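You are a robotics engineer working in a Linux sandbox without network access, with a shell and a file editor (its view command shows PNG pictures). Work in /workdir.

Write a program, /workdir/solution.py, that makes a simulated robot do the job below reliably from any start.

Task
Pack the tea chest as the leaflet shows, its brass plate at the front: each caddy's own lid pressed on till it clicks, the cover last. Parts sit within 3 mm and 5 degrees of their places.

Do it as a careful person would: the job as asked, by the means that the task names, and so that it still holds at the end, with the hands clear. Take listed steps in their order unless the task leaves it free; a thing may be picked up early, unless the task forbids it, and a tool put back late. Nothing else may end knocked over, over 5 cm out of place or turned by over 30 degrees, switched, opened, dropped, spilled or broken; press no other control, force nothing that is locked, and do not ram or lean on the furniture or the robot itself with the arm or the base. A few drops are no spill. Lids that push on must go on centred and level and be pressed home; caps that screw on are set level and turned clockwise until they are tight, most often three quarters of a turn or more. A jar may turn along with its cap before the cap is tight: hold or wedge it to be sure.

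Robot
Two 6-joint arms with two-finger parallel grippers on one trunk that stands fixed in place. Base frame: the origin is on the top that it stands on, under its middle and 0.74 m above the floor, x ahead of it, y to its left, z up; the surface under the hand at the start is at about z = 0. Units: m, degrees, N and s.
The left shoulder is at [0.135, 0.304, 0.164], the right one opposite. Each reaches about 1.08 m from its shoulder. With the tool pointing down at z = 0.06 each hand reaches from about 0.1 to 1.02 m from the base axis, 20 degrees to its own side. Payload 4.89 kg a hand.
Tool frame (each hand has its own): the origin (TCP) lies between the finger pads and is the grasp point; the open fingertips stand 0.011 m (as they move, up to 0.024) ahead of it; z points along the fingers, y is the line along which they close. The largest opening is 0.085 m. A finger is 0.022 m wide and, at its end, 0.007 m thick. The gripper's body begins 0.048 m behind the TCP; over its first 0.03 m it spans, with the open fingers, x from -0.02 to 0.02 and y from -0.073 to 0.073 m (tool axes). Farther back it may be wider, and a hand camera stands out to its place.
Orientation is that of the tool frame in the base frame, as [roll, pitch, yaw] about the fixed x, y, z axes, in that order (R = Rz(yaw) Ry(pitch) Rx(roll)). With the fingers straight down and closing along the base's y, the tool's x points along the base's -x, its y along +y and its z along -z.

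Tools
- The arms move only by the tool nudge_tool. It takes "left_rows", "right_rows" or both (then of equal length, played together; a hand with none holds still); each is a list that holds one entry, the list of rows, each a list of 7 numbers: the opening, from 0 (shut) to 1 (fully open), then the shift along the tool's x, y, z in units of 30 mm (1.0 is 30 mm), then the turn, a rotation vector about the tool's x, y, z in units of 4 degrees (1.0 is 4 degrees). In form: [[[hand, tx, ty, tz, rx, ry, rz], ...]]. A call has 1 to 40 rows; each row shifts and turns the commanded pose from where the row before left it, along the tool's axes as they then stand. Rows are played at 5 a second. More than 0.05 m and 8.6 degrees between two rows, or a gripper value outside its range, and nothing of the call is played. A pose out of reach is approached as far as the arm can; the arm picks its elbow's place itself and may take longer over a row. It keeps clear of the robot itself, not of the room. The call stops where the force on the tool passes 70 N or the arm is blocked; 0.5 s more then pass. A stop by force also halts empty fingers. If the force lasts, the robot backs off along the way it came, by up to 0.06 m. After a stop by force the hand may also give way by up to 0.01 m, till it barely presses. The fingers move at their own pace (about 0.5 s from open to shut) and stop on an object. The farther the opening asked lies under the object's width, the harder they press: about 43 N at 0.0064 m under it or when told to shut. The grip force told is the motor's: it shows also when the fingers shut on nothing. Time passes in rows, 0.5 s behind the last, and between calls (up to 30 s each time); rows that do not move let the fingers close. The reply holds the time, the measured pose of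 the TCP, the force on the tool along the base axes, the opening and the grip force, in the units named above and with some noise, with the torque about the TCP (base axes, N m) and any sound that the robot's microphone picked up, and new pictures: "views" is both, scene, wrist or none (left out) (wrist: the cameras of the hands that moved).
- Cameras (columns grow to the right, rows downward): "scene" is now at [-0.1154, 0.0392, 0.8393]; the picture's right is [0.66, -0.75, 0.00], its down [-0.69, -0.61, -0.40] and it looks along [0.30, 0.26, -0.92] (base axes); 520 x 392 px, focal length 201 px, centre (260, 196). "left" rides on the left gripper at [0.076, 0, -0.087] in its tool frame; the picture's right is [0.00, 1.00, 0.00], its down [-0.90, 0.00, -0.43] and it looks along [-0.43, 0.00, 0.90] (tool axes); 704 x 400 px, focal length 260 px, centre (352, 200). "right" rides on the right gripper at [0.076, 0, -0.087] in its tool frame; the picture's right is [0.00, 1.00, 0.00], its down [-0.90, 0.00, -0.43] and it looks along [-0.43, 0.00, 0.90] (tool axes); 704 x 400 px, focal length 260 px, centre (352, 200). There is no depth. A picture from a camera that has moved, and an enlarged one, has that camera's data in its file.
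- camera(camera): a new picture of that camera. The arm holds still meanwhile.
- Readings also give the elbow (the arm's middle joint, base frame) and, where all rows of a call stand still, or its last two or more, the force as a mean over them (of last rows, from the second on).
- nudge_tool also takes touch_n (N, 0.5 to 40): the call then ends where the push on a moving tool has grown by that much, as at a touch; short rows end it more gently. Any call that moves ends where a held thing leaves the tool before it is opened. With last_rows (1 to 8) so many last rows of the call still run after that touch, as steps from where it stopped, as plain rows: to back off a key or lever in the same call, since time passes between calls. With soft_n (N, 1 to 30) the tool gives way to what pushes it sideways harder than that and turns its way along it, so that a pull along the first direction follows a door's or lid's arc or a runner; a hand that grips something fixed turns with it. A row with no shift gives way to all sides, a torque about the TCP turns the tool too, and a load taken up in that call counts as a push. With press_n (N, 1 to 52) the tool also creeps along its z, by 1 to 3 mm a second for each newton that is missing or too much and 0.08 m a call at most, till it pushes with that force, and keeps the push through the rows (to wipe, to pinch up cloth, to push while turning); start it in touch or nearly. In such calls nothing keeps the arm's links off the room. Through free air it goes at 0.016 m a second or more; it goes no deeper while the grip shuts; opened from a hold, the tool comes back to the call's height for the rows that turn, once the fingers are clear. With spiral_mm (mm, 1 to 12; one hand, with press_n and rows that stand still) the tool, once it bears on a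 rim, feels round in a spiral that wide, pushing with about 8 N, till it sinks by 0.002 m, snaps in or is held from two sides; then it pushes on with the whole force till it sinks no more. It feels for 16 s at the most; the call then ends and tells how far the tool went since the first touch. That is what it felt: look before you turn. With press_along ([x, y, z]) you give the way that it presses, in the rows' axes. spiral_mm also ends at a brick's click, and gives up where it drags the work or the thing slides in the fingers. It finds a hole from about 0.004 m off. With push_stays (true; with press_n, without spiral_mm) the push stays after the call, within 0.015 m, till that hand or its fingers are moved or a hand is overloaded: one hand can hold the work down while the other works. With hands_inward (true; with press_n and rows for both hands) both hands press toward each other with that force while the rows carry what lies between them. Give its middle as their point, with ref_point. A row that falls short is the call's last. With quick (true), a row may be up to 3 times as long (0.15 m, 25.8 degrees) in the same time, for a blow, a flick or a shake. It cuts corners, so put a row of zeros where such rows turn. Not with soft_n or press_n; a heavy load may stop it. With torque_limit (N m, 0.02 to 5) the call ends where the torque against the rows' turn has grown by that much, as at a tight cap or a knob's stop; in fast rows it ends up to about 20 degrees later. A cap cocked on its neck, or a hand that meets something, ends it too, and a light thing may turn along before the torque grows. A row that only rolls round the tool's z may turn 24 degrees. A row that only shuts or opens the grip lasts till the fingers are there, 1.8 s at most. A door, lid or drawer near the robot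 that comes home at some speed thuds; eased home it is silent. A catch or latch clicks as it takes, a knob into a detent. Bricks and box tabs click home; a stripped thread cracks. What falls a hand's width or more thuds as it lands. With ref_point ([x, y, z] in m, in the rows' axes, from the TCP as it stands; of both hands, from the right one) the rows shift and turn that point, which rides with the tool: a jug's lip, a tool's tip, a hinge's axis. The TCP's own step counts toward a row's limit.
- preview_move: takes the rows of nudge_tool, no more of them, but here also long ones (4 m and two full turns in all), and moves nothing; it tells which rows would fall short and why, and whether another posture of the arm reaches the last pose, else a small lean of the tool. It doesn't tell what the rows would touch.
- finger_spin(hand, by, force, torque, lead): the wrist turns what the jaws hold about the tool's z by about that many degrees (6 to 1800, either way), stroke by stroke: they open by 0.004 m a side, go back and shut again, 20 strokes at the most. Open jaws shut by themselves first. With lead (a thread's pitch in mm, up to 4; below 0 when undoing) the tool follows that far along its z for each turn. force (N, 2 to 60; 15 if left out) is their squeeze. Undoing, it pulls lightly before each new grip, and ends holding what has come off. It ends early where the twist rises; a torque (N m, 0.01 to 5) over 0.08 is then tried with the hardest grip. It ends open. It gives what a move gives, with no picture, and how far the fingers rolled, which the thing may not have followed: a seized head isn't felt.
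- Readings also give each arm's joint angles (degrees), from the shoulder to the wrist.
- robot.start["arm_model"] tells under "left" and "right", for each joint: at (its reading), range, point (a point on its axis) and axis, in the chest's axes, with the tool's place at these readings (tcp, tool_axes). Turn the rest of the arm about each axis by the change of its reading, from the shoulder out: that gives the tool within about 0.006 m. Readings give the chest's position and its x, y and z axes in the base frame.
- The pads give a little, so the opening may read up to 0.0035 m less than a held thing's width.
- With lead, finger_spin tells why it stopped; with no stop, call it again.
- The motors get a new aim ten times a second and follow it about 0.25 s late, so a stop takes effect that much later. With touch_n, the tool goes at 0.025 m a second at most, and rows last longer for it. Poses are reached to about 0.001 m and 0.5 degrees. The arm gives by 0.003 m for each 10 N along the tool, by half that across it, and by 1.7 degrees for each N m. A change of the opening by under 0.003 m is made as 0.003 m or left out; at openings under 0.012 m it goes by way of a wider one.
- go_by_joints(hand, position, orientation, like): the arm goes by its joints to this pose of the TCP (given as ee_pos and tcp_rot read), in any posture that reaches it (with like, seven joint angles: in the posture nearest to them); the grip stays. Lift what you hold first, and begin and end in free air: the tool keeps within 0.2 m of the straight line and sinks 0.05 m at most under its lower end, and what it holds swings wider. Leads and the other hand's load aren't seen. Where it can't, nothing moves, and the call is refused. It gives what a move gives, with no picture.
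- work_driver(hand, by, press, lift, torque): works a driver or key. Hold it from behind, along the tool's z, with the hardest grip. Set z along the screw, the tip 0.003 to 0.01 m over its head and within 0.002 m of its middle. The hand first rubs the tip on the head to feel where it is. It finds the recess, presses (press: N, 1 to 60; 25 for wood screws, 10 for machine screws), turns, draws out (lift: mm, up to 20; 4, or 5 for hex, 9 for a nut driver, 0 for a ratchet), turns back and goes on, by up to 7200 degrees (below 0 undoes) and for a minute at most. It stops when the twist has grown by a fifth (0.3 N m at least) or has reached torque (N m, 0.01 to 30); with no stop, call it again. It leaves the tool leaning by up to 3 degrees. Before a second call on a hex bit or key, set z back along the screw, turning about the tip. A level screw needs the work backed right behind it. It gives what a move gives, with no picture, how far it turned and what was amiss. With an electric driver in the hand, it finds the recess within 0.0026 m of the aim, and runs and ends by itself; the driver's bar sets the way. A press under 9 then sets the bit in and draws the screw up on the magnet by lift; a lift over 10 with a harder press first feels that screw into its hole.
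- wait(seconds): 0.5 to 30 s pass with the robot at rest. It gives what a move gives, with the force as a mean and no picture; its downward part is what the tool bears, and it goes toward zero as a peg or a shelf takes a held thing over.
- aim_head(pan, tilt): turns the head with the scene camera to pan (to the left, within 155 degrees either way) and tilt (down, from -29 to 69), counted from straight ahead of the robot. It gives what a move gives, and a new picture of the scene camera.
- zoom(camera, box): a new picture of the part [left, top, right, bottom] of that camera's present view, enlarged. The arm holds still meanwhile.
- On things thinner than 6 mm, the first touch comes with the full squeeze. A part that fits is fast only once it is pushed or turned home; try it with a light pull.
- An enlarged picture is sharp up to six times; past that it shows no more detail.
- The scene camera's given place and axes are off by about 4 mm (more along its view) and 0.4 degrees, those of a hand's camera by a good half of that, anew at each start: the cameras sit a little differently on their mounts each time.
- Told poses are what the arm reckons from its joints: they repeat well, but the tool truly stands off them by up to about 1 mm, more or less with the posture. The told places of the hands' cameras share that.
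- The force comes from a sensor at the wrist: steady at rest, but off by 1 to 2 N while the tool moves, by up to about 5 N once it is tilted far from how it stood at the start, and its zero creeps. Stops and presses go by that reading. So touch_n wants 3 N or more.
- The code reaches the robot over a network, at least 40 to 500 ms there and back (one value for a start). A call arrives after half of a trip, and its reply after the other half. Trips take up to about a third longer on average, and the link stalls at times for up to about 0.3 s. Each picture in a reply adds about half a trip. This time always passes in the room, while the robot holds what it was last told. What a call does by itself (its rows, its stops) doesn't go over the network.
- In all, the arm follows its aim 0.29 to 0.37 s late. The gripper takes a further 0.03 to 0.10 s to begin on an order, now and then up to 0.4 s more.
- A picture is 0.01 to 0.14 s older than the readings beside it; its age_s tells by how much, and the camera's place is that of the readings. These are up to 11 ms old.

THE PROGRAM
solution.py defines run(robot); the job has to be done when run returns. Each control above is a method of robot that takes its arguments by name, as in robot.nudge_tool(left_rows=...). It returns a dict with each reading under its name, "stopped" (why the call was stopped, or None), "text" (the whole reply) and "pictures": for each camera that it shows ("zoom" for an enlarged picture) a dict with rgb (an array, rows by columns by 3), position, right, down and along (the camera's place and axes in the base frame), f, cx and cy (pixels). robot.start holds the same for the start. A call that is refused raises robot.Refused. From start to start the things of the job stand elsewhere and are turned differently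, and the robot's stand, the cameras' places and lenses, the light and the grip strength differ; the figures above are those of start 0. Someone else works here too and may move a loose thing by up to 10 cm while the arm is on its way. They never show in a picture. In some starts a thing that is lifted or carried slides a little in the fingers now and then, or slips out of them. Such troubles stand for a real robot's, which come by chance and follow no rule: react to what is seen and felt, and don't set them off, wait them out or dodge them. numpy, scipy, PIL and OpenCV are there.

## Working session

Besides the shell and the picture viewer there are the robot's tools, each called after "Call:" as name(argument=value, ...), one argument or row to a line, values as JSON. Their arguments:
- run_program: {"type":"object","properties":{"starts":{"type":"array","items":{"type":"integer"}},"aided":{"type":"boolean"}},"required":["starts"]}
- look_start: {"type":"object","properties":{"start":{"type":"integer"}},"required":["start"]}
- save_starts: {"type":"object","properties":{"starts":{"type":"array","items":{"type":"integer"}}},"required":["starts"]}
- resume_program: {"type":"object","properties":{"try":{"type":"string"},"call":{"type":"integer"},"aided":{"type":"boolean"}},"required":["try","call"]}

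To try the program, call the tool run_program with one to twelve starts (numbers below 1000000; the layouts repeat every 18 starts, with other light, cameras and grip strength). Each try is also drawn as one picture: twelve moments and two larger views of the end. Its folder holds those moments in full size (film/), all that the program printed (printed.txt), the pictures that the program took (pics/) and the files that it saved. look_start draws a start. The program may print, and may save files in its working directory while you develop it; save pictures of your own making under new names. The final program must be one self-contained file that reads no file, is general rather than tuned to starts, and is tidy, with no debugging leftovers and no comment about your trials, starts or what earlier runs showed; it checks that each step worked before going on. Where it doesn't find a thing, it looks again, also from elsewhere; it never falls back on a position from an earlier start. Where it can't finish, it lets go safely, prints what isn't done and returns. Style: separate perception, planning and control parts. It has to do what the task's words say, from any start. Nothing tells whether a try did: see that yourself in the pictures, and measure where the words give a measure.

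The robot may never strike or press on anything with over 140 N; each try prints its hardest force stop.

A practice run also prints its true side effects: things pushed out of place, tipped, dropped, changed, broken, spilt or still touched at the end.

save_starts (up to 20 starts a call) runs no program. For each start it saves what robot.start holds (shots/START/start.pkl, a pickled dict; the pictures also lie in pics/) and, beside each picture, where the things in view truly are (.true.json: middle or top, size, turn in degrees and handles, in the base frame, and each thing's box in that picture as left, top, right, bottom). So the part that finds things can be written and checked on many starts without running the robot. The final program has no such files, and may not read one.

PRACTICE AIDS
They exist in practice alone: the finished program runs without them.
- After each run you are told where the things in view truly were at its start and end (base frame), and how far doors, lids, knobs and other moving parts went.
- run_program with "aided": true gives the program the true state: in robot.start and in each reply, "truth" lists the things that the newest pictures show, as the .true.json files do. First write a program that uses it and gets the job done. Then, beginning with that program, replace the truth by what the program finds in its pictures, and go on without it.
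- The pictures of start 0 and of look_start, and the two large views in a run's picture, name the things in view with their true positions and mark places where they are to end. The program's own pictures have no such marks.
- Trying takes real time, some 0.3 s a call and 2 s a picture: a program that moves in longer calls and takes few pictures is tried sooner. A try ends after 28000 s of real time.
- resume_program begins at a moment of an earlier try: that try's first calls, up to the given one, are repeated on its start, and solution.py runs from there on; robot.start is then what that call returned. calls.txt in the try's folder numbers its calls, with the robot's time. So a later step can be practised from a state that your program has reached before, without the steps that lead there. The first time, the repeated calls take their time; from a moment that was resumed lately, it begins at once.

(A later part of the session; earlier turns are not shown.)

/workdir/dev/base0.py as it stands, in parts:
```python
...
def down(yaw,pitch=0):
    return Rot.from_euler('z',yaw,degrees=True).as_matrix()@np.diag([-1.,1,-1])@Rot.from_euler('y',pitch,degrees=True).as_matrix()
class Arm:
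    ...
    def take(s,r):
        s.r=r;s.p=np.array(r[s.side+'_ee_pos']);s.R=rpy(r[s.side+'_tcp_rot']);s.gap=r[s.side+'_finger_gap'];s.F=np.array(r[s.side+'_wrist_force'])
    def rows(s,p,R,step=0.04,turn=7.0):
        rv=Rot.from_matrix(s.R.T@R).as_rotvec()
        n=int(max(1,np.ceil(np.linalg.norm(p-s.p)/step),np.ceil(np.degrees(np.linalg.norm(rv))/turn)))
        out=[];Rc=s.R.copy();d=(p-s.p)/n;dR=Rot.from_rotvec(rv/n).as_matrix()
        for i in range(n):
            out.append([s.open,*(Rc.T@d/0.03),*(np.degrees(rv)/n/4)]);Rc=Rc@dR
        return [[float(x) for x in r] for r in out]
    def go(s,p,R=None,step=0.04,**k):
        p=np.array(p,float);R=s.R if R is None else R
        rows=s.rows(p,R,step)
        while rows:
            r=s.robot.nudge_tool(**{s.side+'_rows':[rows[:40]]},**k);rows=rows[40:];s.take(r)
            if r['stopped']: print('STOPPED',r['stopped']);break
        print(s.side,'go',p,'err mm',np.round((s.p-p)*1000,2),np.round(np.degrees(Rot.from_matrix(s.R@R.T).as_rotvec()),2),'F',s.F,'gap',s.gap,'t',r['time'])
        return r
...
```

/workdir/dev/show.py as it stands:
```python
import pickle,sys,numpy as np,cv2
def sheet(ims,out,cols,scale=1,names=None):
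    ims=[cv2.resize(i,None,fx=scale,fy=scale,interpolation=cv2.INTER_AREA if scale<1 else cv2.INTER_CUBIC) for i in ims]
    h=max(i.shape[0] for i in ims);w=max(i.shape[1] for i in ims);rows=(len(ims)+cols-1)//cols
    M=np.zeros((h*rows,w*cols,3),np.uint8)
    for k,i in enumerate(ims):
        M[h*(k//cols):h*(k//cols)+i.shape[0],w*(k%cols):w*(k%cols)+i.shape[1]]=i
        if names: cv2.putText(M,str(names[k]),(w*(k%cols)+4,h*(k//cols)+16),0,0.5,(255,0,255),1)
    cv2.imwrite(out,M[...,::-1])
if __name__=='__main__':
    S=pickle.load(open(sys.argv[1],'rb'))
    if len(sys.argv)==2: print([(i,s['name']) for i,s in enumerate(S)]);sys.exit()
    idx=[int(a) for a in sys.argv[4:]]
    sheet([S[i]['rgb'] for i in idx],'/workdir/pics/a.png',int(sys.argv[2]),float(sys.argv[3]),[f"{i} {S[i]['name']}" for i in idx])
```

```bash
cd /workdir; head -52 runs/006_start4/printed.txt | cut -c1-200; python3 dev/show.py runs/006_start4/shots.pkl;  python3 dev/show.py runs/006_start4/shots.pkl 2 0.9 0 2 3 5 7 8 10 11
```

```text
left go [0.287 0.22  0.25 ] err mm [-0.2  0.3 -0.4] [ 0.07  0.07 -0.1 ] F [ 1.1  0.5 -0.8] gap 0.0851 t 2.7
left go [0.2314  0.22    0.15166] err mm [ 0.1  -0.3   0.34] [0.2 0.2 0.1] F [ 0.3  0.  -0.3] gap 0.0851 t 5.2
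wait [ 0.   -0.3   0.34] [ 0.2  0.2 -0. ] [ 0.4  0.3 -0.5] 6.5
wait [ 0.   -0.3   0.34] [ 0.2  0.2 -0. ] [ 0.2  0.1 -0.4] 8.4
zero [ 0.   -0.3   0.34] [ 0.2  0.2 -0. ] [ 0.3  0.  -0.5] 9.6
zero [ 0.   -0.3   0.34] [ 0.2  0.2 -0. ] [ 0.5  0.2 -0.3] 10.9
left go [0.2314  0.22    0.15166] err mm [-0.1  -0.2   0.24] [-0.4 -0.2 -0. ] F [ 0.5 -0.1 -0.1] gap 0.0851 t 12.2
left go [0.2314  0.22    0.15166] err mm [ 0.2   0.4  -0.76] [ 0.2  0.2 -0. ] F [-0.4 -0.5  0.5] gap 0.0851 t 13.5
left go [0.2314  0.22    0.15166] err mm [0.1  0.3  0.54] [ 0.1 -0.3  0. ] F [-0.4 -0.5  0. ] gap 0.0851 t 14.8
left go [0.23684781 0.23315219 0.15166   ] err mm [-0.55 -0.55 -0.16] [-0.14  0.14 -0.1 ] F [-0.5 -0.8 -1. ] gap 0.0851 t 17.7
wait [-0.55 -0.55 -0.06] [-0.14  0.14 -0.  ] [-0.4 -0.9 -0.9] 19.1
wait [-0.55 -0.55 -0.06] [-0.14  0.14 -0.  ] [-0.5 -0.5 -0.7] 20.9
zero [-0.55 -0.55 -0.06] [-0.14  0.14 -0.  ] [-0.5 -0.5 -1. ] 22.3
zero [-0.55 -0.55 -0.06] [-0.14  0.14 -0.  ] [-0.5 -0.6 -0.7] 23.5
left go [0.23684781 0.23315219 0.15166   ] err mm [0.35 0.55 0.04] [-0.14  0.14 -0.  ] F [-1.1 -0.6 -0.6] gap 0.0851 t 24.8
left go [0.23684781 0.23315219 0.15166   ] err mm [ 0.45 -0.65  0.14] [-0.07  0.07 -0.  ] F [-0.7 -0.7 -0.8] gap 0.0851 t 26.0
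left go [0.23684781 0.23315219 0.15166   ] err mm [-0.55  0.55 -0.06] [ 0.35  0.07 -0.  ] F [-0.3  0.1 -0.6] gap 0.0851 t 27.4
left go [0.25    0.2386  0.15166] err mm [ 0.2  -0.1  -0.16] [ 0.1 -0.2 -0.1] F [-0.2 -0.6 -0.2] gap 0.0851 t 30.3
wait [ 0.2   0.   -0.16] [ 0.1 -0.2 -0. ] [-0.1 -0.4  0.1] 31.8
wait [ 0.2   0.   -0.16] [ 0.1 -0.2 -0. ] [-0.4 -0.3  0.1] 33.6
zero [ 0.2   0.   -0.16] [ 0.1 -0.2 -0. ] [ 0.  -0.4  0. ] 34.9
zero [ 0.2   0.   -0.16] [ 0.1 -0.2 -0. ] [-0.4 -0.4 -0.1] 36.2
left go [0.25    0.2386  0.15166] err mm [ 0.2   0.1  -0.26] [-0.4 -0.2 -0.1] F [-0.1  0.   0.3] gap 0.0851 t 37.5
left go [0.25    0.2386  0.15166] err mm [-0.5  -0.2   0.44] [0.2 0.3 0. ] F [ 0.  -0.7 -0.6] gap 0.0851 t 38.7
left go [0.25    0.2386  0.15166] err mm [ 0.4  -0.4  -0.46] [ 0.1 -0.2 -0. ] F [-0.4 -0.5 -0.7] gap 0.0851 t 39.9
x.2 [ 0.4  -0.4  -0.36] [ 0.1 -0.2 -0. ] [-0.6 -0.3 -0.8] 41.7
x.2 [ 0.4  -0.4  -0.36] [ 0.1 -0.2 -0. ] [-0.5 -0.6 -0.8] 43.0
x.2 [ 0.6   0.7  -0.36] [ 0.1 -0.2 -0. ] [-0.2 -1.  -0.6] 44.2
x.2 [ 0.6   0.7  -0.36] [ 0.1 -0.2 -0. ] [-0.3 -0.5 -0.4] 45.4
rz.1 [ 0.6   0.7  -0.36] [ 0.1 -0.2 -0. ] [-0.2 -0.9 -0.1] 46.6
rz.1 [ 0.6   0.7  -0.36] [ 0.1 -0.2 -0. ] [-0.5 -0.5 -0.5] 47.9
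rz.1 [ 0.6   0.7  -0.36] [ 0.1 -0.2 -0. ] [-0.3 -0.7 -0.5] 49.1
rz.1 [ 0.6   0.7  -0.36] [ 0.1 -0.2 -0. ] [-0.3 -0.7 -0.8] 50.4
ry.1 [ 0.6   0.7  -0.36] [ 0.1 -0.2 -0. ] [-0.3 -0.7 -0.3] 51.6
ry.1 [ 0.6   0.7  -0.36] [ 0.1 -0.2 -0. ] [-0.5 -0.6 -0.7] 52.8
ry.1 [ 0.6   0.7  -0.36] [ 0.1 -0.2 -0. ] [-0.2 -0.9 -0.4] 54.1
ry.1 [ 0.6   0.7  -0.36] [ 0.1 -0.2 -0. ] [-0.2 -0.6 -0.6] 55.4
left go [0.287 0.22  0.11 ] err mm [-0.4  0.6  0. ] [ 0.3  0.1 -0.1] F [-0.1  0.2 -0.5] gap 0.0851 t 56.9
grip 0.022 0.0224 0.1 [ 0.   0.6 -0.3] 58.5
left go [0.287 0.22  0.052] err mm [-0.2 -0.3  0.1] [ 0.2 -0.1 -0. ] F [-0.1  0.3  0.3] gap 0.0224 t 62.5
left go [0.287 0.22  0.052] err mm [-0.4 -0.2  0. ] [-0.3 -0.  -0. ] F [-0.3 -0.3  0.4] gap 0.0224 t 63.8
grip 0 0.004 31.3 [ 1.3 -0.2 -0.1] 65.9
left go [0.287 0.22  0.12 ] err mm [-0.3 -0.3  0.2] [ 0.2 -0.1 -0. ] F [-0.4 -0.5 -0.7] gap 0.004 t 68.8
left go [ 0.2885 -0.0158  0.12  ] err mm [-1.5  0.2  0.5] [ 0.1 -0.2 -0.1] F [-0.2 -0.5 -1.1] gap 0.004 t 71.0
left go [ 0.2885 -0.0158  0.091 ] err mm [ 0.3  0.1 -0.5] [-0.2  0.  -0. ] F [ 0.1  0.2 -0.5] gap 0.004 t 73.9
left go [ 0.2885 -0.0158  0.091 ] err mm [ 0.4 -0.1  0.7] [-0.2  0.  -0. ] F [ 0.4  0.  -0.6] gap 0.004 t 75.2
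left go [ 0.2885 -0.0158  0.091 ] err mm [-0.5  0.   0. ] [ 0.2 -0.1 -0. ] F [ 0.6  0.1 -0.7] gap 0.004 t 76.4
STOPPED stopped in row 15 (left hand): the force on the tool changed by as much as was asked; the commanded pose now lies on the row's line, as far along as the tool got
left go [ 0.2885 -0.0158  0.048 ] err mm [-0.5  0.2  8.3] [-0.1  0.  -0.1] F [-0.2 -0.6  0. ] gap 0.004 t 81.9
time: 81.9
left_ee_pos: [0.288, -0.0156, 0.0563]
left_tcp_rot: [-180.0, 0.1, 89.9]
[(0, 'div0'), (1, 'div-45'), (2, 'div-90'), (3, 'pre'), (4, 'at'), (5, 'held'), (6, 'heldz'), (7, 'over'), (8, 'overz'), (9, 'overz2'), (10, 'low'), (11, 'lowz'), (12, 'lowz2'), (13, 'in'), (14, 'inz')]
```

View /workdir/pics/a.png

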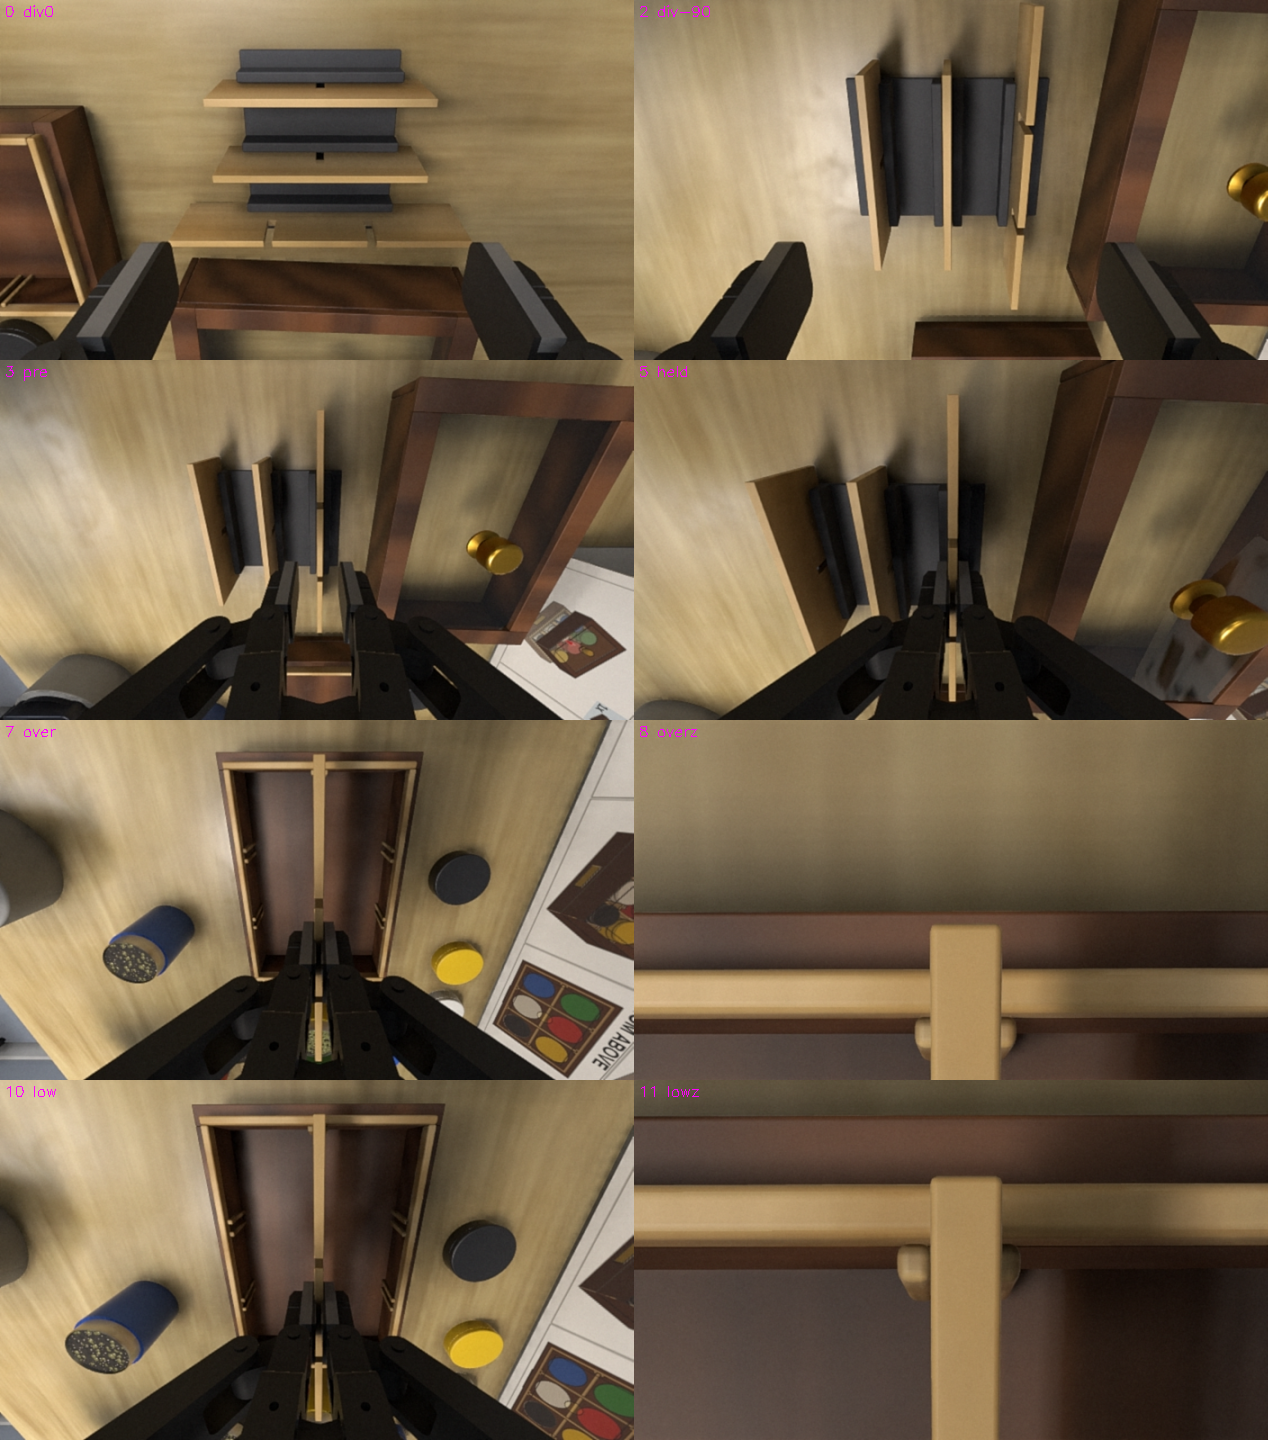

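```bash
cd /workdir
cat dev/base0.py > solution.py; cat >> solution.py <<'EOF'
def run(robot):
    L=Arm(robot,'left')
    pc=L.p.copy();Rc=L.R.copy()
    def send(rows,tag,**k):
        nonlocal pc,Rc
        for w in rows:
            pc=pc+Rc@np.array(w[1:4])*0.03;Rc=Rc@Rot.from_rotvec(np.radians(np.array(w[4:])*4)).as_matrix()
        r=robot.nudge_tool(left_rows=[rows],**k);L.take(r)
        print(tag,np.round(Rc.T@(L.p-pc)*1000,1),np.round(np.degrees(Rot.from_matrix(Rc.T@L.R).as_rotvec()),2),r['left_joint angles'])
    def goto(p,R):
        L.p=pc.copy();L.R=Rc.copy();send(L.rows(np.array(p),R),'go')
    goto([0.29,0.0,0.2],down(-90));goto([0.29,0.0,0.12],down(-90))
    for i in range(8): send([[1,0.3/30,0,0,0,0,0]],'x+.3')
    for i in range(8): send([[1,-0.3/30,0,0,0,0,0]],'x-.3')
    for i in range(8): send([[1,0,0,0,0,0,0.15/4]],'rz+.15')
    for i in range(8): send([[1,0,0,0,0,-0.15/4,0]],'ry-.15')
    for i in range(4): send([[1,0,0,(-1)**i*5/30,0,0,0]],'z5')
    for i in range(4): send([[1,0,0,(-1)**i*1/30,0,0,0]]*5,'z5x1')
    for i in range(4): send([[1,0,0,0,0,0,(-1)**i*2/4]],'rz2')
    for i in range(4): send([[1,0.3/30,0,-3/30,0,0,0],[1,0,0,3/30,0,0,0]],'hop x.3')
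    for i in range(4): send([[1,0,0,-3/30,0,0,.15/4],[1,0,0,3/30,0,0,0]],'hop rz.15')
    for i in range(4): send([[1,0,0,5/30,0,0,0]],'touch z5',touch_n=10)
EOF
```

```text
(no output)
```

Call:
run_program(
  starts=[4],
)

```text
start 4: the program ran to its end; ended at 80 s after 58 calls; force stops 0; side effects: none; picture: runs/007_start4/film.png
truly, at the start (base frame, m): long divider middle [0.287, 0.22, 0.026], turned -90.0 degrees; short divider middle [0.247, 0.22, 0.026], turned -90.0 degrees; short divider middle [0.207, 0.22, 0.026], turned -90.0 degrees; green tea caddy middle [0.285, -0.24, 0.03], turned -86.0 degrees; red tea caddy middle [0.141, -0.29, 0.03], turned -101.0 degrees; yellow tea caddy middle [0.285, -0.168, 0.03], turned -99.0 degrees; blue tea caddy middle [0.135, -0.069, 0.03], turned -78.0 degrees; white tea caddy middle [0.273, -0.34, 0.03], turned -104.0 degrees; black tea caddy middle [0.2, -0.18, 0.03], turned -121.0 degrees; chest cover middle [0.4, 0.222, 0.037], turned -92.0 degrees; green caddy lid middle [0.456, -0.308, 0.008], turned -89.0 degrees; red caddy lid middle [0.366, -0.166, 0.008], turned -91.0 degrees; yellow caddy lid middle [0.436, -0.112, 0.008], turned -81.0 degrees; blue caddy lid middle [0.373, -0.271, 0.008], turned -87.0 degrees; white caddy lid middle [0.435, -0.183, 0.008], turned -99.0 degrees; black caddy lid middle [0.413, -0.015, 0.008], turned -71.0 degrees
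truly, at the end (base frame, m): long divider middle [0.287, 0.22, 0.026], turned -90.0 degrees; short divider middle [0.247, 0.22, 0.026], turned -90.0 degrees; short divider middle [0.207, 0.22, 0.026], turned -90.0 degrees; green tea caddy middle [0.285, -0.24, 0.03], turned -86.0 degrees; red tea caddy middle [0.141, -0.29, 0.03], turned -101.0 degrees; yellow tea caddy middle [0.285, -0.168, 0.03], turned -99.0 degrees; blue tea caddy middle [0.135, -0.069, 0.03], turned -78.0 degrees; white tea caddy middle [0.273, -0.34, 0.03], turned -104.0 degrees; black tea caddy middle [0.2, -0.18, 0.03], turned -121.0 degrees; chest cover middle [0.4, 0.222, 0.037], turned -92.0 degrees; green caddy lid middle [0.456, -0.308, 0.008], turned -89.0 degrees; red caddy lid middle [0.366, -0.166, 0.008], turned -91.0 degrees; yellow caddy lid middle [0.436, -0.112, 0.008], turned -81.0 degrees; blue caddy lid middle [0.373, -0.271, 0.008], turned -87.0 degrees; white caddy lid middle [0.435, -0.183, 0.008], turned -99.0 degrees; black caddy lid middle [0.413, -0.015, 0.008], turned -71.0 degrees
.8, 5.1, 0.0, 120.1, 125.5, 89.6, -46.4]
ry-.15 [0.  0.2 0.3] [ 0.1  0.1 -0. ] [44.8, 5.1, 0.0, 120.1, 125.5, 89.6, -46.4]
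ry-.15 [0.  0.2 0.3] [ 0.1   0.25 -0.  ] [44.8, 5.1, 0.0, 120.1, 125.5, 89.6, -46.4]
ry-.15 [0.2 0.2 0.3] [ 0.1 -0.1  0. ] [44.6, 4.9, 0.0, 120.4, 125.9, 89.2, -46.6]
ry-.15 [0.1 0.2 0.3] [ 0.1   0.05 -0.  ] [44.6, 4.9, 0.0, 120.4, 125.9, 89.2, -46.6]
ry-.15 [0.1 0.2 0.3] [ 0.1  0.2 -0. ] [44.6, 4.9, 0.0, 120.4, 125.9, 89.2, -46.6]
z5 [0.  0.1 0.1] [ 0.1  0.2 -0. ] [44.6, 5.4, 0.0, 120.7, 126.7, 89.2, -46.6]
z5 [-0.  -0.2 -0.2] [ 0.1  0.2 -0. ] [44.6, 4.9, 0.0, 120.4, 125.8, 89.2, -46.6]
z5 [0.  0.3 0.2] [ 0.1  0.2 -0. ] [44.6, 5.4, 0.0, 120.8, 126.7, 89.2, -46.6]
z5 [ 0.1  0.1 -0.1] [ 0.1  0.2 -0. ] [44.6, 4.9, 0.0, 120.4, 125.8, 89.2, -46.6]
z5x1 [0.2 0.1 0.4] [ 0.1  0.2 -0. ] [44.6, 5.4, 0.0, 120.8, 126.7, 89.2, -46.6]
z5x1 [ 0.3 -0.2  0.5] [ 0.1  0.2 -0. ] [44.6, 4.9, 0.0, 120.4, 125.9, 89.2, -46.6]
z5x1 [ 0.3  0.2 -0.2] [ 0.1  0.2 -0. ] [44.6, 5.3, 0.0, 120.8, 126.7, 89.2, -46.6]
z5x1 [ 0.4 -0.  -0. ] [ 0.1  0.2 -0. ] [44.6, 4.9, 0.0, 120.4, 125.9, 89.2, -46.6]
rz2 [ 0.4 -0.  -0. ] [ 0.14  0.2  -0.  ] [44.6, 4.9, 0.0, 120.4, 125.8, 89.2, -48.6]
rz2 [ 0.4 -0.  -0. ] [ 0.09  0.2  -0.3 ] [44.6, 4.9, 0.0, 120.4, 125.9, 89.2, -46.4]
rz2 [ 0.4 -0.   0.1] [ 0.14  0.2  -0.2 ] [44.6, 4.9, 0.0, 120.4, 125.8, 89.2, -48.4]
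rz2 [ 0.4 -0.   0.1] [ 0.1  0.2 -0.1] [44.6, 4.9, 0.0, 120.4, 125.9, 89.2, -46.6]
hop x.3 [ 0.1 -0.   0.4] [ 0.2  0.2 -0.1] [44.6, 4.9, 0.0, 120.4, 125.9, 89.2, -46.5]
hop x.3 [-0.2 -0.   0.2] [ 0.2  0.2 -0.1] [44.6, 4.9, 0.0, 120.4, 125.9, 89.2, -46.5]
hop x.3 [0.3 0.1 0.2] [ 0.2  0.2 -0.1] [44.5, 4.8, 0.0, 120.5, 125.9, 89.2, -46.6]
hop x.3 [0.  0.1 0.5] [ 0.2  0.2 -0.1] [44.5, 4.8, 0.0, 120.5, 125.9, 89.2, -46.6]
hop rz.15 [-0.   0.1 -0.1] [ 0.2   0.2  -0.25] [44.5, 4.8, 0.0, 120.5, 125.8, 89.2, -46.6]
hop rz.15 [ 0.2 -0.5  0.2] [0.11 0.2  0.2 ] [44.6, 4.8, 0.0, 120.6, 125.9, 89.2, -47.1]
hop rz.15 [ 0.2 -0.3 -0. ] [ 0.11  0.2  -0.05] [44.5, 4.7, 0.0, 120.6, 125.9, 89.2, -47.1]
hop rz.15 [ 0.2 -0.2  0.2] [ 0.11  0.2  -0.2 ] [44.5, 4.8, 0.0, 120.6, 125.9, 89.2, -47.1]
touch z5 [ 0.3 -0.2  0.4] [ 0.11  0.2  -0.2 ] [44.5, 5.2, 0.0, 121.0, 126.8, 89.2, -47.1]
touch z5 [ 0.4 -0.2  0.3] [ 0.21  0.2  -0.2 ] [44.5, 5.7, 0.0, 121.3, 127.6, 89.2, -47.1]
touch z5 [ 0.2 -0.1  0.5] [ 0.11  0.2  -0.2 ] [44.5, 6.2, 0.0, 121.7, 128.5, 89.2, -47.1]
touch z5 [ 0.5 -0.1  0.1] [ 0.11  0.2  -0.2 ] [44.5, 6.7, 0.0, 122.0, 129.3, 89.2, -47.1]
```

```bash
cd /workdir; cat $(ls -d runs/*_start4 | tail -1)/printed.txt
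```

```text
go [ 0.7 -0.8  0.5] [-0.1  0.1 -0.2] [45.1, -0.6, 0.0, 112.7, 112.0, 90.1, -44.7]
go [ 0.8 -0.7 -0. ] [ 0.1  0.1 -0.3] [45.0, 5.1, 0.0, 119.9, 125.0, 90.0, -44.7]
x+.3 [ 0.5 -0.7 -0.1] [-0.   0.  -0.3] [45.0, 5.1, 0.0, 120.0, 125.0, 90.0, -44.7]
x+.3 [ 0.2 -0.7 -0.1] [-0.   0.  -0.3] [45.0, 5.1, 0.0, 120.0, 125.0, 90.0, -44.7]
x+.3 [-0.1 -0.7 -0.1] [-0.   0.  -0.3] [45.0, 5.1, 0.0, 120.0, 125.0, 90.0, -44.7]
x+.3 [ 0.8 -0.8 -0.1] [-0.   0.  -0.3] [44.9, 5.0, 0.0, 120.1, 125.1, 90.0, -44.8]
x+.3 [ 0.4 -0.8 -0.1] [-0.   0.  -0.3] [44.9, 5.0, 0.0, 120.1, 125.0, 90.0, -44.8]
x+.3 [ 0.1 -0.8 -0.1] [-0.   0.  -0.3] [44.9, 5.0, 0.0, 120.1, 125.0, 90.0, -44.8]
x+.3 [-0.2 -0.8 -0.1] [-0.   0.  -0.3] [44.9, 5.0, 0.0, 120.1, 125.0, 90.0, -44.8]
x+.3 [ 0.4 -0.5 -0. ] [-0.   0.  -0.3] [44.8, 4.9, 0.0, 120.2, 125.1, 90.0, -44.9]
x-.3 [ 0.6 -0.5  0.1] [-0.   0.  -0.3] [44.8, 4.9, 0.0, 120.2, 125.1, 90.0, -44.9]
x-.3 [-0.2 -0.5 -0. ] [-0.   0.  -0.3] [44.9, 5.0, 0.0, 120.1, 125.1, 90.0, -44.8]
x-.3 [ 0.2 -0.5 -0. ] [-0.   0.  -0.3] [44.9, 5.0, 0.0, 120.1, 125.1, 90.0, -44.8]
x-.3 [ 0.5 -0.5 -0. ] [-0.   0.  -0.3] [44.9, 5.0, 0.0, 120.1, 125.1, 90.0, -44.8]
x-.3 [ 0.8 -0.5 -0. ] [-0.   0.  -0.3] [44.9, 5.0, 0.0, 120.1, 125.1, 90.0, -44.8]
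x-.3 [ 0.1 -0.9 -0.1] [-0.   0.  -0.3] [45.1, 5.1, 0.0, 120.0, 125.1, 90.0, -44.7]
x-.3 [ 0.5 -0.9 -0.1] [-0.   0.  -0.3] [45.0, 5.1, 0.0, 120.0, 125.1, 90.0, -44.7]
x-.3 [ 0.8 -0.9 -0.1] [-0.   0.  -0.3] [45.0, 5.1, 0.0, 120.0, 125.1, 90.0, -44.7]
rz+.15 [0.7 0.4 0.2] [0.   0.   0.05] [45.0, 5.2, 0.0, 119.9, 125.0, 90.0, -45.3]
rz+.15 [0.7 0.3 0.2] [ 0.  -0.  -0.1] [45.0, 5.2, 0.0, 119.9, 125.1, 90.0, -45.2]
rz+.15 [0.7 0.3 0.2] [ 0.   -0.   -0.25] [45.0, 5.2, 0.0, 119.9, 125.0, 90.0, -45.2]
rz+.15 [0.7 0.3 0.2] [0.  0.  0.1] [45.0, 5.2, 0.0, 119.9, 125.1, 90.0, -45.7]
rz+.15 [0.7 0.3 0.2] [ 0.   -0.   -0.05] [45.0, 5.2, 0.0, 119.9, 125.1, 90.0, -45.7]
rz+.15 [0.7 0.3 0.2] [ 0.  -0.  -0.2] [45.0, 5.2, 0.0, 119.9, 125.1, 90.0, -45.7]
rz+.15 [0.7 0.3 0.2] [0.   0.   0.05] [45.0, 5.2, 0.0, 119.9, 125.1, 90.0, -46.1]
rz+.15 [0.7 0.3 0.2] [ 0. -0.  0.] [45.0, 5.2, 0.0, 119.9, 125.1, 90.0, -46.2]
ry-.15 [0.7 0.3 0.2] [0.   0.15 0.  ] [45.0, 5.2, 0.0, 119.9, 125.1, 90.0, -46.2]
ry-.15 [0.7 0.3 0.2] [0.  0.3 0. ] [45.0, 5.2, 0.0, 119.9, 125.1, 90.0, -46.2]
ry-.15 [0.1 0.2 0.3] [ 0.1  -0.05  0.  ] [44.8, 5.1, 0.0, 120.1, 125.5, 89.6, -46.4]
ry-.15 [0.  0.2 0.3] [ 0.1  0.1 -0. ] [44.8, 5.1, 0.0, 120.1, 125.5, 89.6, -46.4]
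ry-.15 [0.  0.2 0.3] [ 0.1   0.25 -0.  ] [44.8, 5.1, 0.0, 120.1, 125.5, 89.6, -46.4]
ry-.15 [0.2 0.2 0.3] [ 0.1 -0.1  0. ] [44.6, 4.9, 0.0, 120.4, 125.9, 89.2, -46.6]
ry-.15 [0.1 0.2 0.3] [ 0.1   0.05 -0.  ] [44.6, 4.9, 0.0, 120.4, 125.9, 89.2, -46.6]
ry-.15 [0.1 0.2 0.3] [ 0.1  0.2 -0. ] [44.6, 4.9, 0.0, 120.4, 125.9, 89.2, -46.6]
z5 [0.  0.1 0.1] [ 0.1  0.2 -0. ] [44.6, 5.4, 0.0, 120.7, 126.7, 89.2, -46.6]
z5 [-0.  -0.2 -0.2] [ 0.1  0.2 -0. ] [44.6, 4.9, 0.0, 120.4, 125.8, 89.2, -46.6]
z5 [0.  0.3 0.2] [ 0.1  0.2 -0. ] [44.6, 5.4, 0.0, 120.8, 126.7, 89.2, -46.6]
z5 [ 0.1  0.1 -0.1] [ 0.1  0.2 -0. ] [44.6, 4.9, 0.0, 120.4, 125.8, 89.2, -46.6]
z5x1 [0.2 0.1 0.4] [ 0.1  0.2 -0. ] [44.6, 5.4, 0.0, 120.8, 126.7, 89.2, -46.6]
z5x1 [ 0.3 -0.2  0.5] [ 0.1  0.2 -0. ] [44.6, 4.9, 0.0, 120.4, 125.9, 89.2, -46.6]
z5x1 [ 0.3  0.2 -0.2] [ 0.1  0.2 -0. ] [44.6, 5.3, 0.0, 120.8, 126.7, 89.2, -46.6]
z5x1 [ 0.4 -0.  -0. ] [ 0.1  0.2 -0. ] [44.6, 4.9, 0.0, 120.4, 125.9, 89.2, -46.6]
rz2 [ 0.4 -0.  -0. ] [ 0.14  0.2  -0.  ] [44.6, 4.9, 0.0, 120.4, 125.8, 89.2, -48.6]
rz2 [ 0.4 -0.  -0. ] [ 0.09  0.2  -0.3 ] [44.6, 4.9, 0.0, 120.4, 125.9, 89.2, -46.4]
rz2 [ 0.4 -0.   0.1] [ 0.14  0.2  -0.2 ] [44.6, 4.9, 0.0, 120.4, 125.8, 89.2, -48.4]
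rz2 [ 0.4 -0.   0.1] [ 0.1  0.2 -0.1] [44.6, 4.9, 0.0, 120.4, 125.9, 89.2, -46.6]
hop x.3 [ 0.1 -0.   0.4] [ 0.2  0.2 -0.1] [44.6, 4.9, 0.0, 120.4, 125.9, 89.2, -46.5]
hop x.3 [-0.2 -0.   0.2] [ 0.2  0.2 -0.1] [44.6, 4.9, 0.0, 120.4, 125.9, 89.2, -46.5]
hop x.3 [0.3 0.1 0.2] [ 0.2  0.2 -0.1] [44.5, 4.8, 0.0, 120.5, 125.9, 89.2, -46.6]
hop x.3 [0.  0.1 0.5] [ 0.2  0.2 -0.1] [44.5, 4.8, 0.0, 120.5, 125.9, 89.2, -46.6]
hop rz.15 [-0.   0.1 -0.1] [ 0.2   0.2  -0.25] [44.5, 4.8, 0.0, 120.5, 125.8, 89.2, -46.6]
hop rz.15 [ 0.2 -0.5  0.2] [0.11 0.2  0.2 ] [44.6, 4.8, 0.0, 120.6, 125.9, 89.2, -47.1]
hop rz.15 [ 0.2 -0.3 -0. ] [ 0.11  0.2  -0.05] [44.5, 4.7, 0.0, 120.6, 125.9, 89.2, -47.1]
hop rz.15 [ 0.2 -0.2  0.2] [ 0.11  0.2  -0.2 ] [44.5, 4.8, 0.0, 120.6, 125.9, 89.2, -47.1]
touch z5 [ 0.3 -0.2  0.4] [ 0.11  0.2  -0.2 ] [44.5, 5.2, 0.0, 121.0, 126.8, 89.2, -47.1]
touch z5 [ 0.4 -0.2  0.3] [ 0.21  0.2  -0.2 ] [44.5, 5.7, 0.0, 121.3, 127.6, 89.2, -47.1]
touch z5 [ 0.2 -0.1  0.5] [ 0.11  0.2  -0.2 ] [44.5, 6.2, 0.0, 121.7, 128.5, 89.2, -47.1]
touch z5 [ 0.5 -0.1  0.1] [ 0.11  0.2  -0.2 ] [44.5, 6.7, 0.0, 122.0, 129.3, 89.2, -47.1]
```

```bash
cd /workdir; grep -n "" runs/006_start4/calls.txt | tail -16 | tr '\n' ';'; cat dev/base0.py > solution.py; cat >> solution.py <<'EOF'
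def run(robot):
    L=Arm(robot,'left')
    L.go([0.29,0.0,0.2],down(-60));L.go([0.29,0.0,0.12],down(-60))
    def seq(tag,rows,n,**k):
        p0=L.p.copy();R0=L.R.copy();o=[]
        for i in range(n):
            r=robot.nudge_tool(left_rows=[rows],**k);L.take(r)
            o.append('%.1f,%.1f,%.1f|%.1f,%.1f,%.1f'%(*((L.p-p0)*1000),*np.degrees(Rot.from_matrix(L.R@R0.T).as_rotvec())))
        print(tag,'  '.join(o))
    seq('x.25',[[1,.25/30,0,0,0,0,0]],20)
    seq('z.25',[[1,0,0,.25/30,0,0,0]],12)
    seq('rz.1',[[1,0,0,0,0,0,.1/4]],16)
    seq('x.25 soft',[[1,.25/30,0,0,0,0,0]],10,soft_n=20)
    seq('x.25 touch',[[1,.25/30,0,0,0,0,0]],10,touch_n=20)
    seq('x.25 quick',[[1,.25/30,0,0,0,0,0]],10,quick=True)
    seq('hop',[[1,0,0,-1/3,0,0,0],[1,0,0,1/3,0,0,0]],8)
EOF
```

```text
48:48 66.2 s camera;49:49 66.8 s zoom;50:50 68.8 s nudge_tool;51:51 71.0 s nudge_tool;52:52 71.4 s camera;53:53 72.0 s zoom;54:54 72.5 s zoom;55:55 73.9 s nudge_tool;56:56 75.2 s nudge_tool;57:57 76.4 s nudge_tool;58:58 76.8 s camera;59:59 77.3 s zoom;60:60 77.9 s zoom;61:61 81.9 s nudge_tool;62:62 82.2 s camera;63:63 82.8 s zoom;
```

Call:
run_program(
  starts=[4],
)

```text
start 4: the program ran to its end; ended at 114 s after 88 calls; force stops 0; side effects: none; picture: runs/008_start4/film.png
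truly, at the start (base frame, m): long divider middle [0.287, 0.22, 0.026], turned -90.0 degrees; short divider middle [0.247, 0.22, 0.026], turned -90.0 degrees; short divider middle [0.207, 0.22, 0.026], turned -90.0 degrees; green tea caddy middle [0.285, -0.24, 0.03], turned -86.0 degrees; red tea caddy middle [0.141, -0.29, 0.03], turned -101.0 degrees; yellow tea caddy middle [0.285, -0.168, 0.03], turned -99.0 degrees; blue tea caddy middle [0.135, -0.069, 0.03], turned -78.0 degrees; white tea caddy middle [0.273, -0.34, 0.03], turned -104.0 degrees; black tea caddy middle [0.2, -0.18, 0.03], turned -121.0 degrees; chest cover middle [0.4, 0.222, 0.037], turned -92.0 degrees; green caddy lid middle [0.456, -0.308, 0.008], turned -89.0 degrees; red caddy lid middle [0.366, -0.166, 0.008], turned -91.0 degrees; yellow caddy lid middle [0.436, -0.112, 0.008], turned -81.0 degrees; blue caddy lid middle [0.373, -0.271, 0.008], turned -87.0 degrees; white caddy lid middle [0.435, -0.183, 0.008], turned -99.0 degrees; black caddy lid middle [0.413, -0.015, 0.008], turned -71.0 degrees
truly, at the end (base frame, m): long divider middle [0.287, 0.22, 0.026], turned -90.0 degrees; short divider middle [0.247, 0.22, 0.026], turned -90.0 degrees; short divider middle [0.207, 0.22, 0.026], turned -90.0 degrees; green tea caddy middle [0.285, -0.24, 0.03], turned -86.0 degrees; red tea caddy middle [0.141, -0.29, 0.03], turned -101.0 degrees; yellow tea caddy middle [0.285, -0.168, 0.03], turned -99.0 degrees; blue tea caddy middle [0.135, -0.069, 0.03], turned -78.0 degrees; white tea caddy middle [0.273, -0.34, 0.03], turned -104.0 degrees; black tea caddy middle [0.2, -0.18, 0.03], turned -121.0 degrees; chest cover middle [0.4, 0.222, 0.037], turned -92.0 degrees;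 green caddy lid middle [0.456, -0.308, 0.008], turned -89.0 degrees; red caddy lid middle [0.366, -0.166, 0.008], turned -91.0 degrees; yellow caddy lid middle [0.436, -0.112, 0.008], turned -81.0 degrees; blue caddy lid middle [0.373, -0.271, 0.008], turned -87.0 degrees; white caddy lid middle [0.435, -0.183, 0.008], turned -99.0 degrees; black caddy lid middle [0.413, -0.015, 0.008], turned -71.0 degrees
.8 -0.1] gap 0.0851 t 3.1
left go [0.29 0.   0.12] err mm [0.4 0.6 0. ] [0.04 0.14 0.1 ] F [ 0.3 -0.8  0.6] gap 0.0851 t 4.5
x.25 -0.2,-0.1,0.0|-0.1,-0.1,0.0  -0.2,-0.1,0.0|-0.1,-0.1,0.0  -0.2,-0.1,0.0|-0.1,-0.1,0.0  -0.2,-0.1,0.0|-0.1,-0.1,0.0  0.1,0.9,-0.1|-0.1,-0.1,0.0  0.1,0.9,-0.2|-0.1,-0.1,0.0  0.1,0.9,-0.1|-0.1,-0.1,0.0  -1.0,1.1,-0.1|-0.1,-0.1,0.0  -0.9,1.1,-0.1|-0.1,-0.1,0.0  -0.9,1.1,-0.1|-0.1,-0.1,0.0  -0.8,2.2,-0.1|-0.1,-0.1,0.0  -0.9,2.2,-0.1|-0.1,-0.1,0.0  -0.9,2.2,-0.1|-0.1,-0.1,0.0  -0.9,2.2,-0.1|-0.1,-0.1,0.0  -0.9,2.2,-0.1|-0.1,-0.1,0.0  -1.9,2.3,-0.1|-0.1,-0.1,0.0  -1.9,2.3,-0.2|-0.1,-0.1,0.0  -1.5,3.3,-0.4|-0.1,-0.1,0.0  -1.6,3.3,-0.4|-0.1,-0.1,0.0  -1.6,3.3,-0.4|-0.1,-0.1,0.0
z.25 0.0,0.0,0.0|0.0,0.0,0.0  0.0,0.0,0.0|0.0,0.0,0.0  0.0,0.0,0.0|0.0,0.0,0.0  0.0,0.0,0.0|0.0,0.0,0.0  -0.1,-0.1,-0.8|0.0,0.0,0.0  -0.1,-0.1,-0.8|0.0,0.0,0.0  -0.1,-0.1,-0.8|0.0,0.0,0.0  -0.1,-0.1,-0.8|0.0,0.0,0.0  -0.1,-0.1,-0.8|0.0,0.0,0.0  0.0,0.0,-1.8|0.0,0.0,0.0  0.0,0.0,-1.8|0.0,0.0,0.0  0.0,0.0,-1.8|0.0,0.0,0.0
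rz.1 0.0,0.0,0.0|0.0,0.0,0.0  0.0,0.0,0.0|0.0,0.0,0.0  0.0,-0.1,0.0|0.0,0.0,-0.5  0.0,0.0,-0.1|0.0,0.0,-0.5  0.0,0.0,-0.1|0.0,0.0,-0.5  0.0,0.0,-0.1|0.0,0.0,-0.5  0.0,0.0,-0.1|0.0,0.0,-0.5  0.0,0.0,-0.1|0.0,-0.0,-1.0  0.0,-0.1,-0.1|0.0,-0.0,-1.0  0.0,0.0,-0.1|0.0,-0.0,-1.0  0.0,0.0,-0.1|0.0,-0.0,-1.0  0.0,0.0,-0.1|0.0,-0.0,-1.0  0.0,0.0,-0.1|0.0,0.0,-1.5  0.0,0.0,-0.1|0.0,0.0,-1.5  0.0,-0.1,-0.1|0.0,0.0,-1.5  0.0,0.0,-0.1|0.0,0.0,-1.5
x.25 soft 0.0,0.0,0.0|0.0,0.0,0.0  0.0,0.0,0.0|0.0,0.0,0.0  0.0,0.0,0.0|0.0,0.0,0.0  -0.7,0.9,-0.1|0.0,0.0,0.0  -0.7,0.8,-0.1|0.0,0.0,0.0  -0.7,0.8,-0.1|0.0,0.0,0.0  -0.7,0.8,-0.1|0.0,0.0,0.0  -0.7,0.8,-0.1|0.0,0.0,0.0  -1.2,1.9,0.1|0.0,0.0,0.0  -1.0,1.9,0.1|0.0,0.0,0.0
x.25 touch 0.0,0.0,0.0|0.0,0.0,0.0  0.0,0.0,0.0|0.0,0.0,0.0  0.0,0.0,0.0|0.0,0.0,0.0  -0.8,0.7,0.0|0.0,0.0,0.0  -0.8,0.6,-0.1|0.0,0.0,0.0  -0.8,0.6,-0.1|0.0,0.0,0.0  -0.8,0.6,-0.1|0.0,0.0,0.0  -0.8,0.6,-0.1|0.0,0.0,0.0  -0.3,1.6,-0.1|0.0,0.0,0.0  -0.3,1.6,-0.1|0.0,0.0,0.0
x.25 quick -1.5,0.2,0.0|0.0,0.0,0.0  -1.4,0.2,0.1|0.0,0.0,0.0  -1.4,0.2,0.1|0.0,0.0,0.0  -1.4,0.2,0.1|0.0,0.0,0.0  -1.0,1.2,-0.1|0.0,0.0,0.0  -1.1,1.2,-0.1|0.0,0.0,0.0  -1.1,1.2,-0.1|0.0,0.0,0.0  -1.1,1.2,-0.1|0.0,0.0,0.0  -2.2,1.4,-0.1|0.0,0.0,0.0  -2.1,1.4,-0.1|0.0,0.0,0.0
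hop 0.0,0.7,0.4|0.0,0.0,0.0  -0.1,0.8,-0.1|0.0,0.0,0.0  -0.1,0.7,0.4|0.0,0.0,0.0  -0.1,0.7,0.5|0.0,0.0,0.0  -0.1,0.7,-0.1|0.0,0.0,0.0  -0.1,0.7,0.4|0.0,0.0,0.0  -0.1,0.7,0.2|0.0,0.0,0.0  -0.1,0.8,-0.1|0.0,0.0,0.0
```

```bash
cd /workdir
cat dev/base0.py > solution.py; cat >> solution.py <<'EOF'
def run(robot):
    L=Arm(robot,'left');L.open=0
    pc=L.p.copy();Rc=L.R.copy()
    def goto(p,R,step=0.04,**k):
        nonlocal pc,Rc
        L.p=pc.copy();L.R=Rc.copy();r=robot.nudge_tool(left_rows=[L.rows(np.array(p),R,step)],**k);L.take(r)
        pc=np.array(p);Rc=R
        if r['stopped']: pc[2]=L.p[2]
        return r
    for dx,dy,dyaw in [(0,0,0),(1,0,0),(2,0,0),(3,0,0),(-1,0,0),(-2,0,0),(-3,0,0),(0,1,0),(0,2,0),(0,3,0),(0,-1,0),(0,-2,0),(0,-3,0),(0,0,.5),(0,0,1),(0,0,1.5),(0,0,-.5),(0,0,-1),(0,0,-1.5)]:
        R=down(-90+dyaw);x=0.2882+dx/1000;y=-0.0156+dy/1000
        goto([x,y,0.093],R);a=L.p.copy();ya=np.degrees(Rot.from_matrix(L.R@down(-90).T).as_rotvec())
        r=goto([x,y,0.062],R,step=0.003,touch_n=6)
        print(dx,dy,dyaw,'pre',np.round(a[:2]*1000,1),np.round(ya,1),'end',np.round(L.p*1000,1),np.round(np.degrees(Rot.from_matrix(L.R@down(-90).T).as_rotvec()),1),L.F,r['left_wrist_torque'],'STOP' if r['stopped'] else '')
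        goto([x,y,0.093],R)
    print([t for t in r['truth'] if 'long' in t['name']])
EOF
```

```text
(no output)
```

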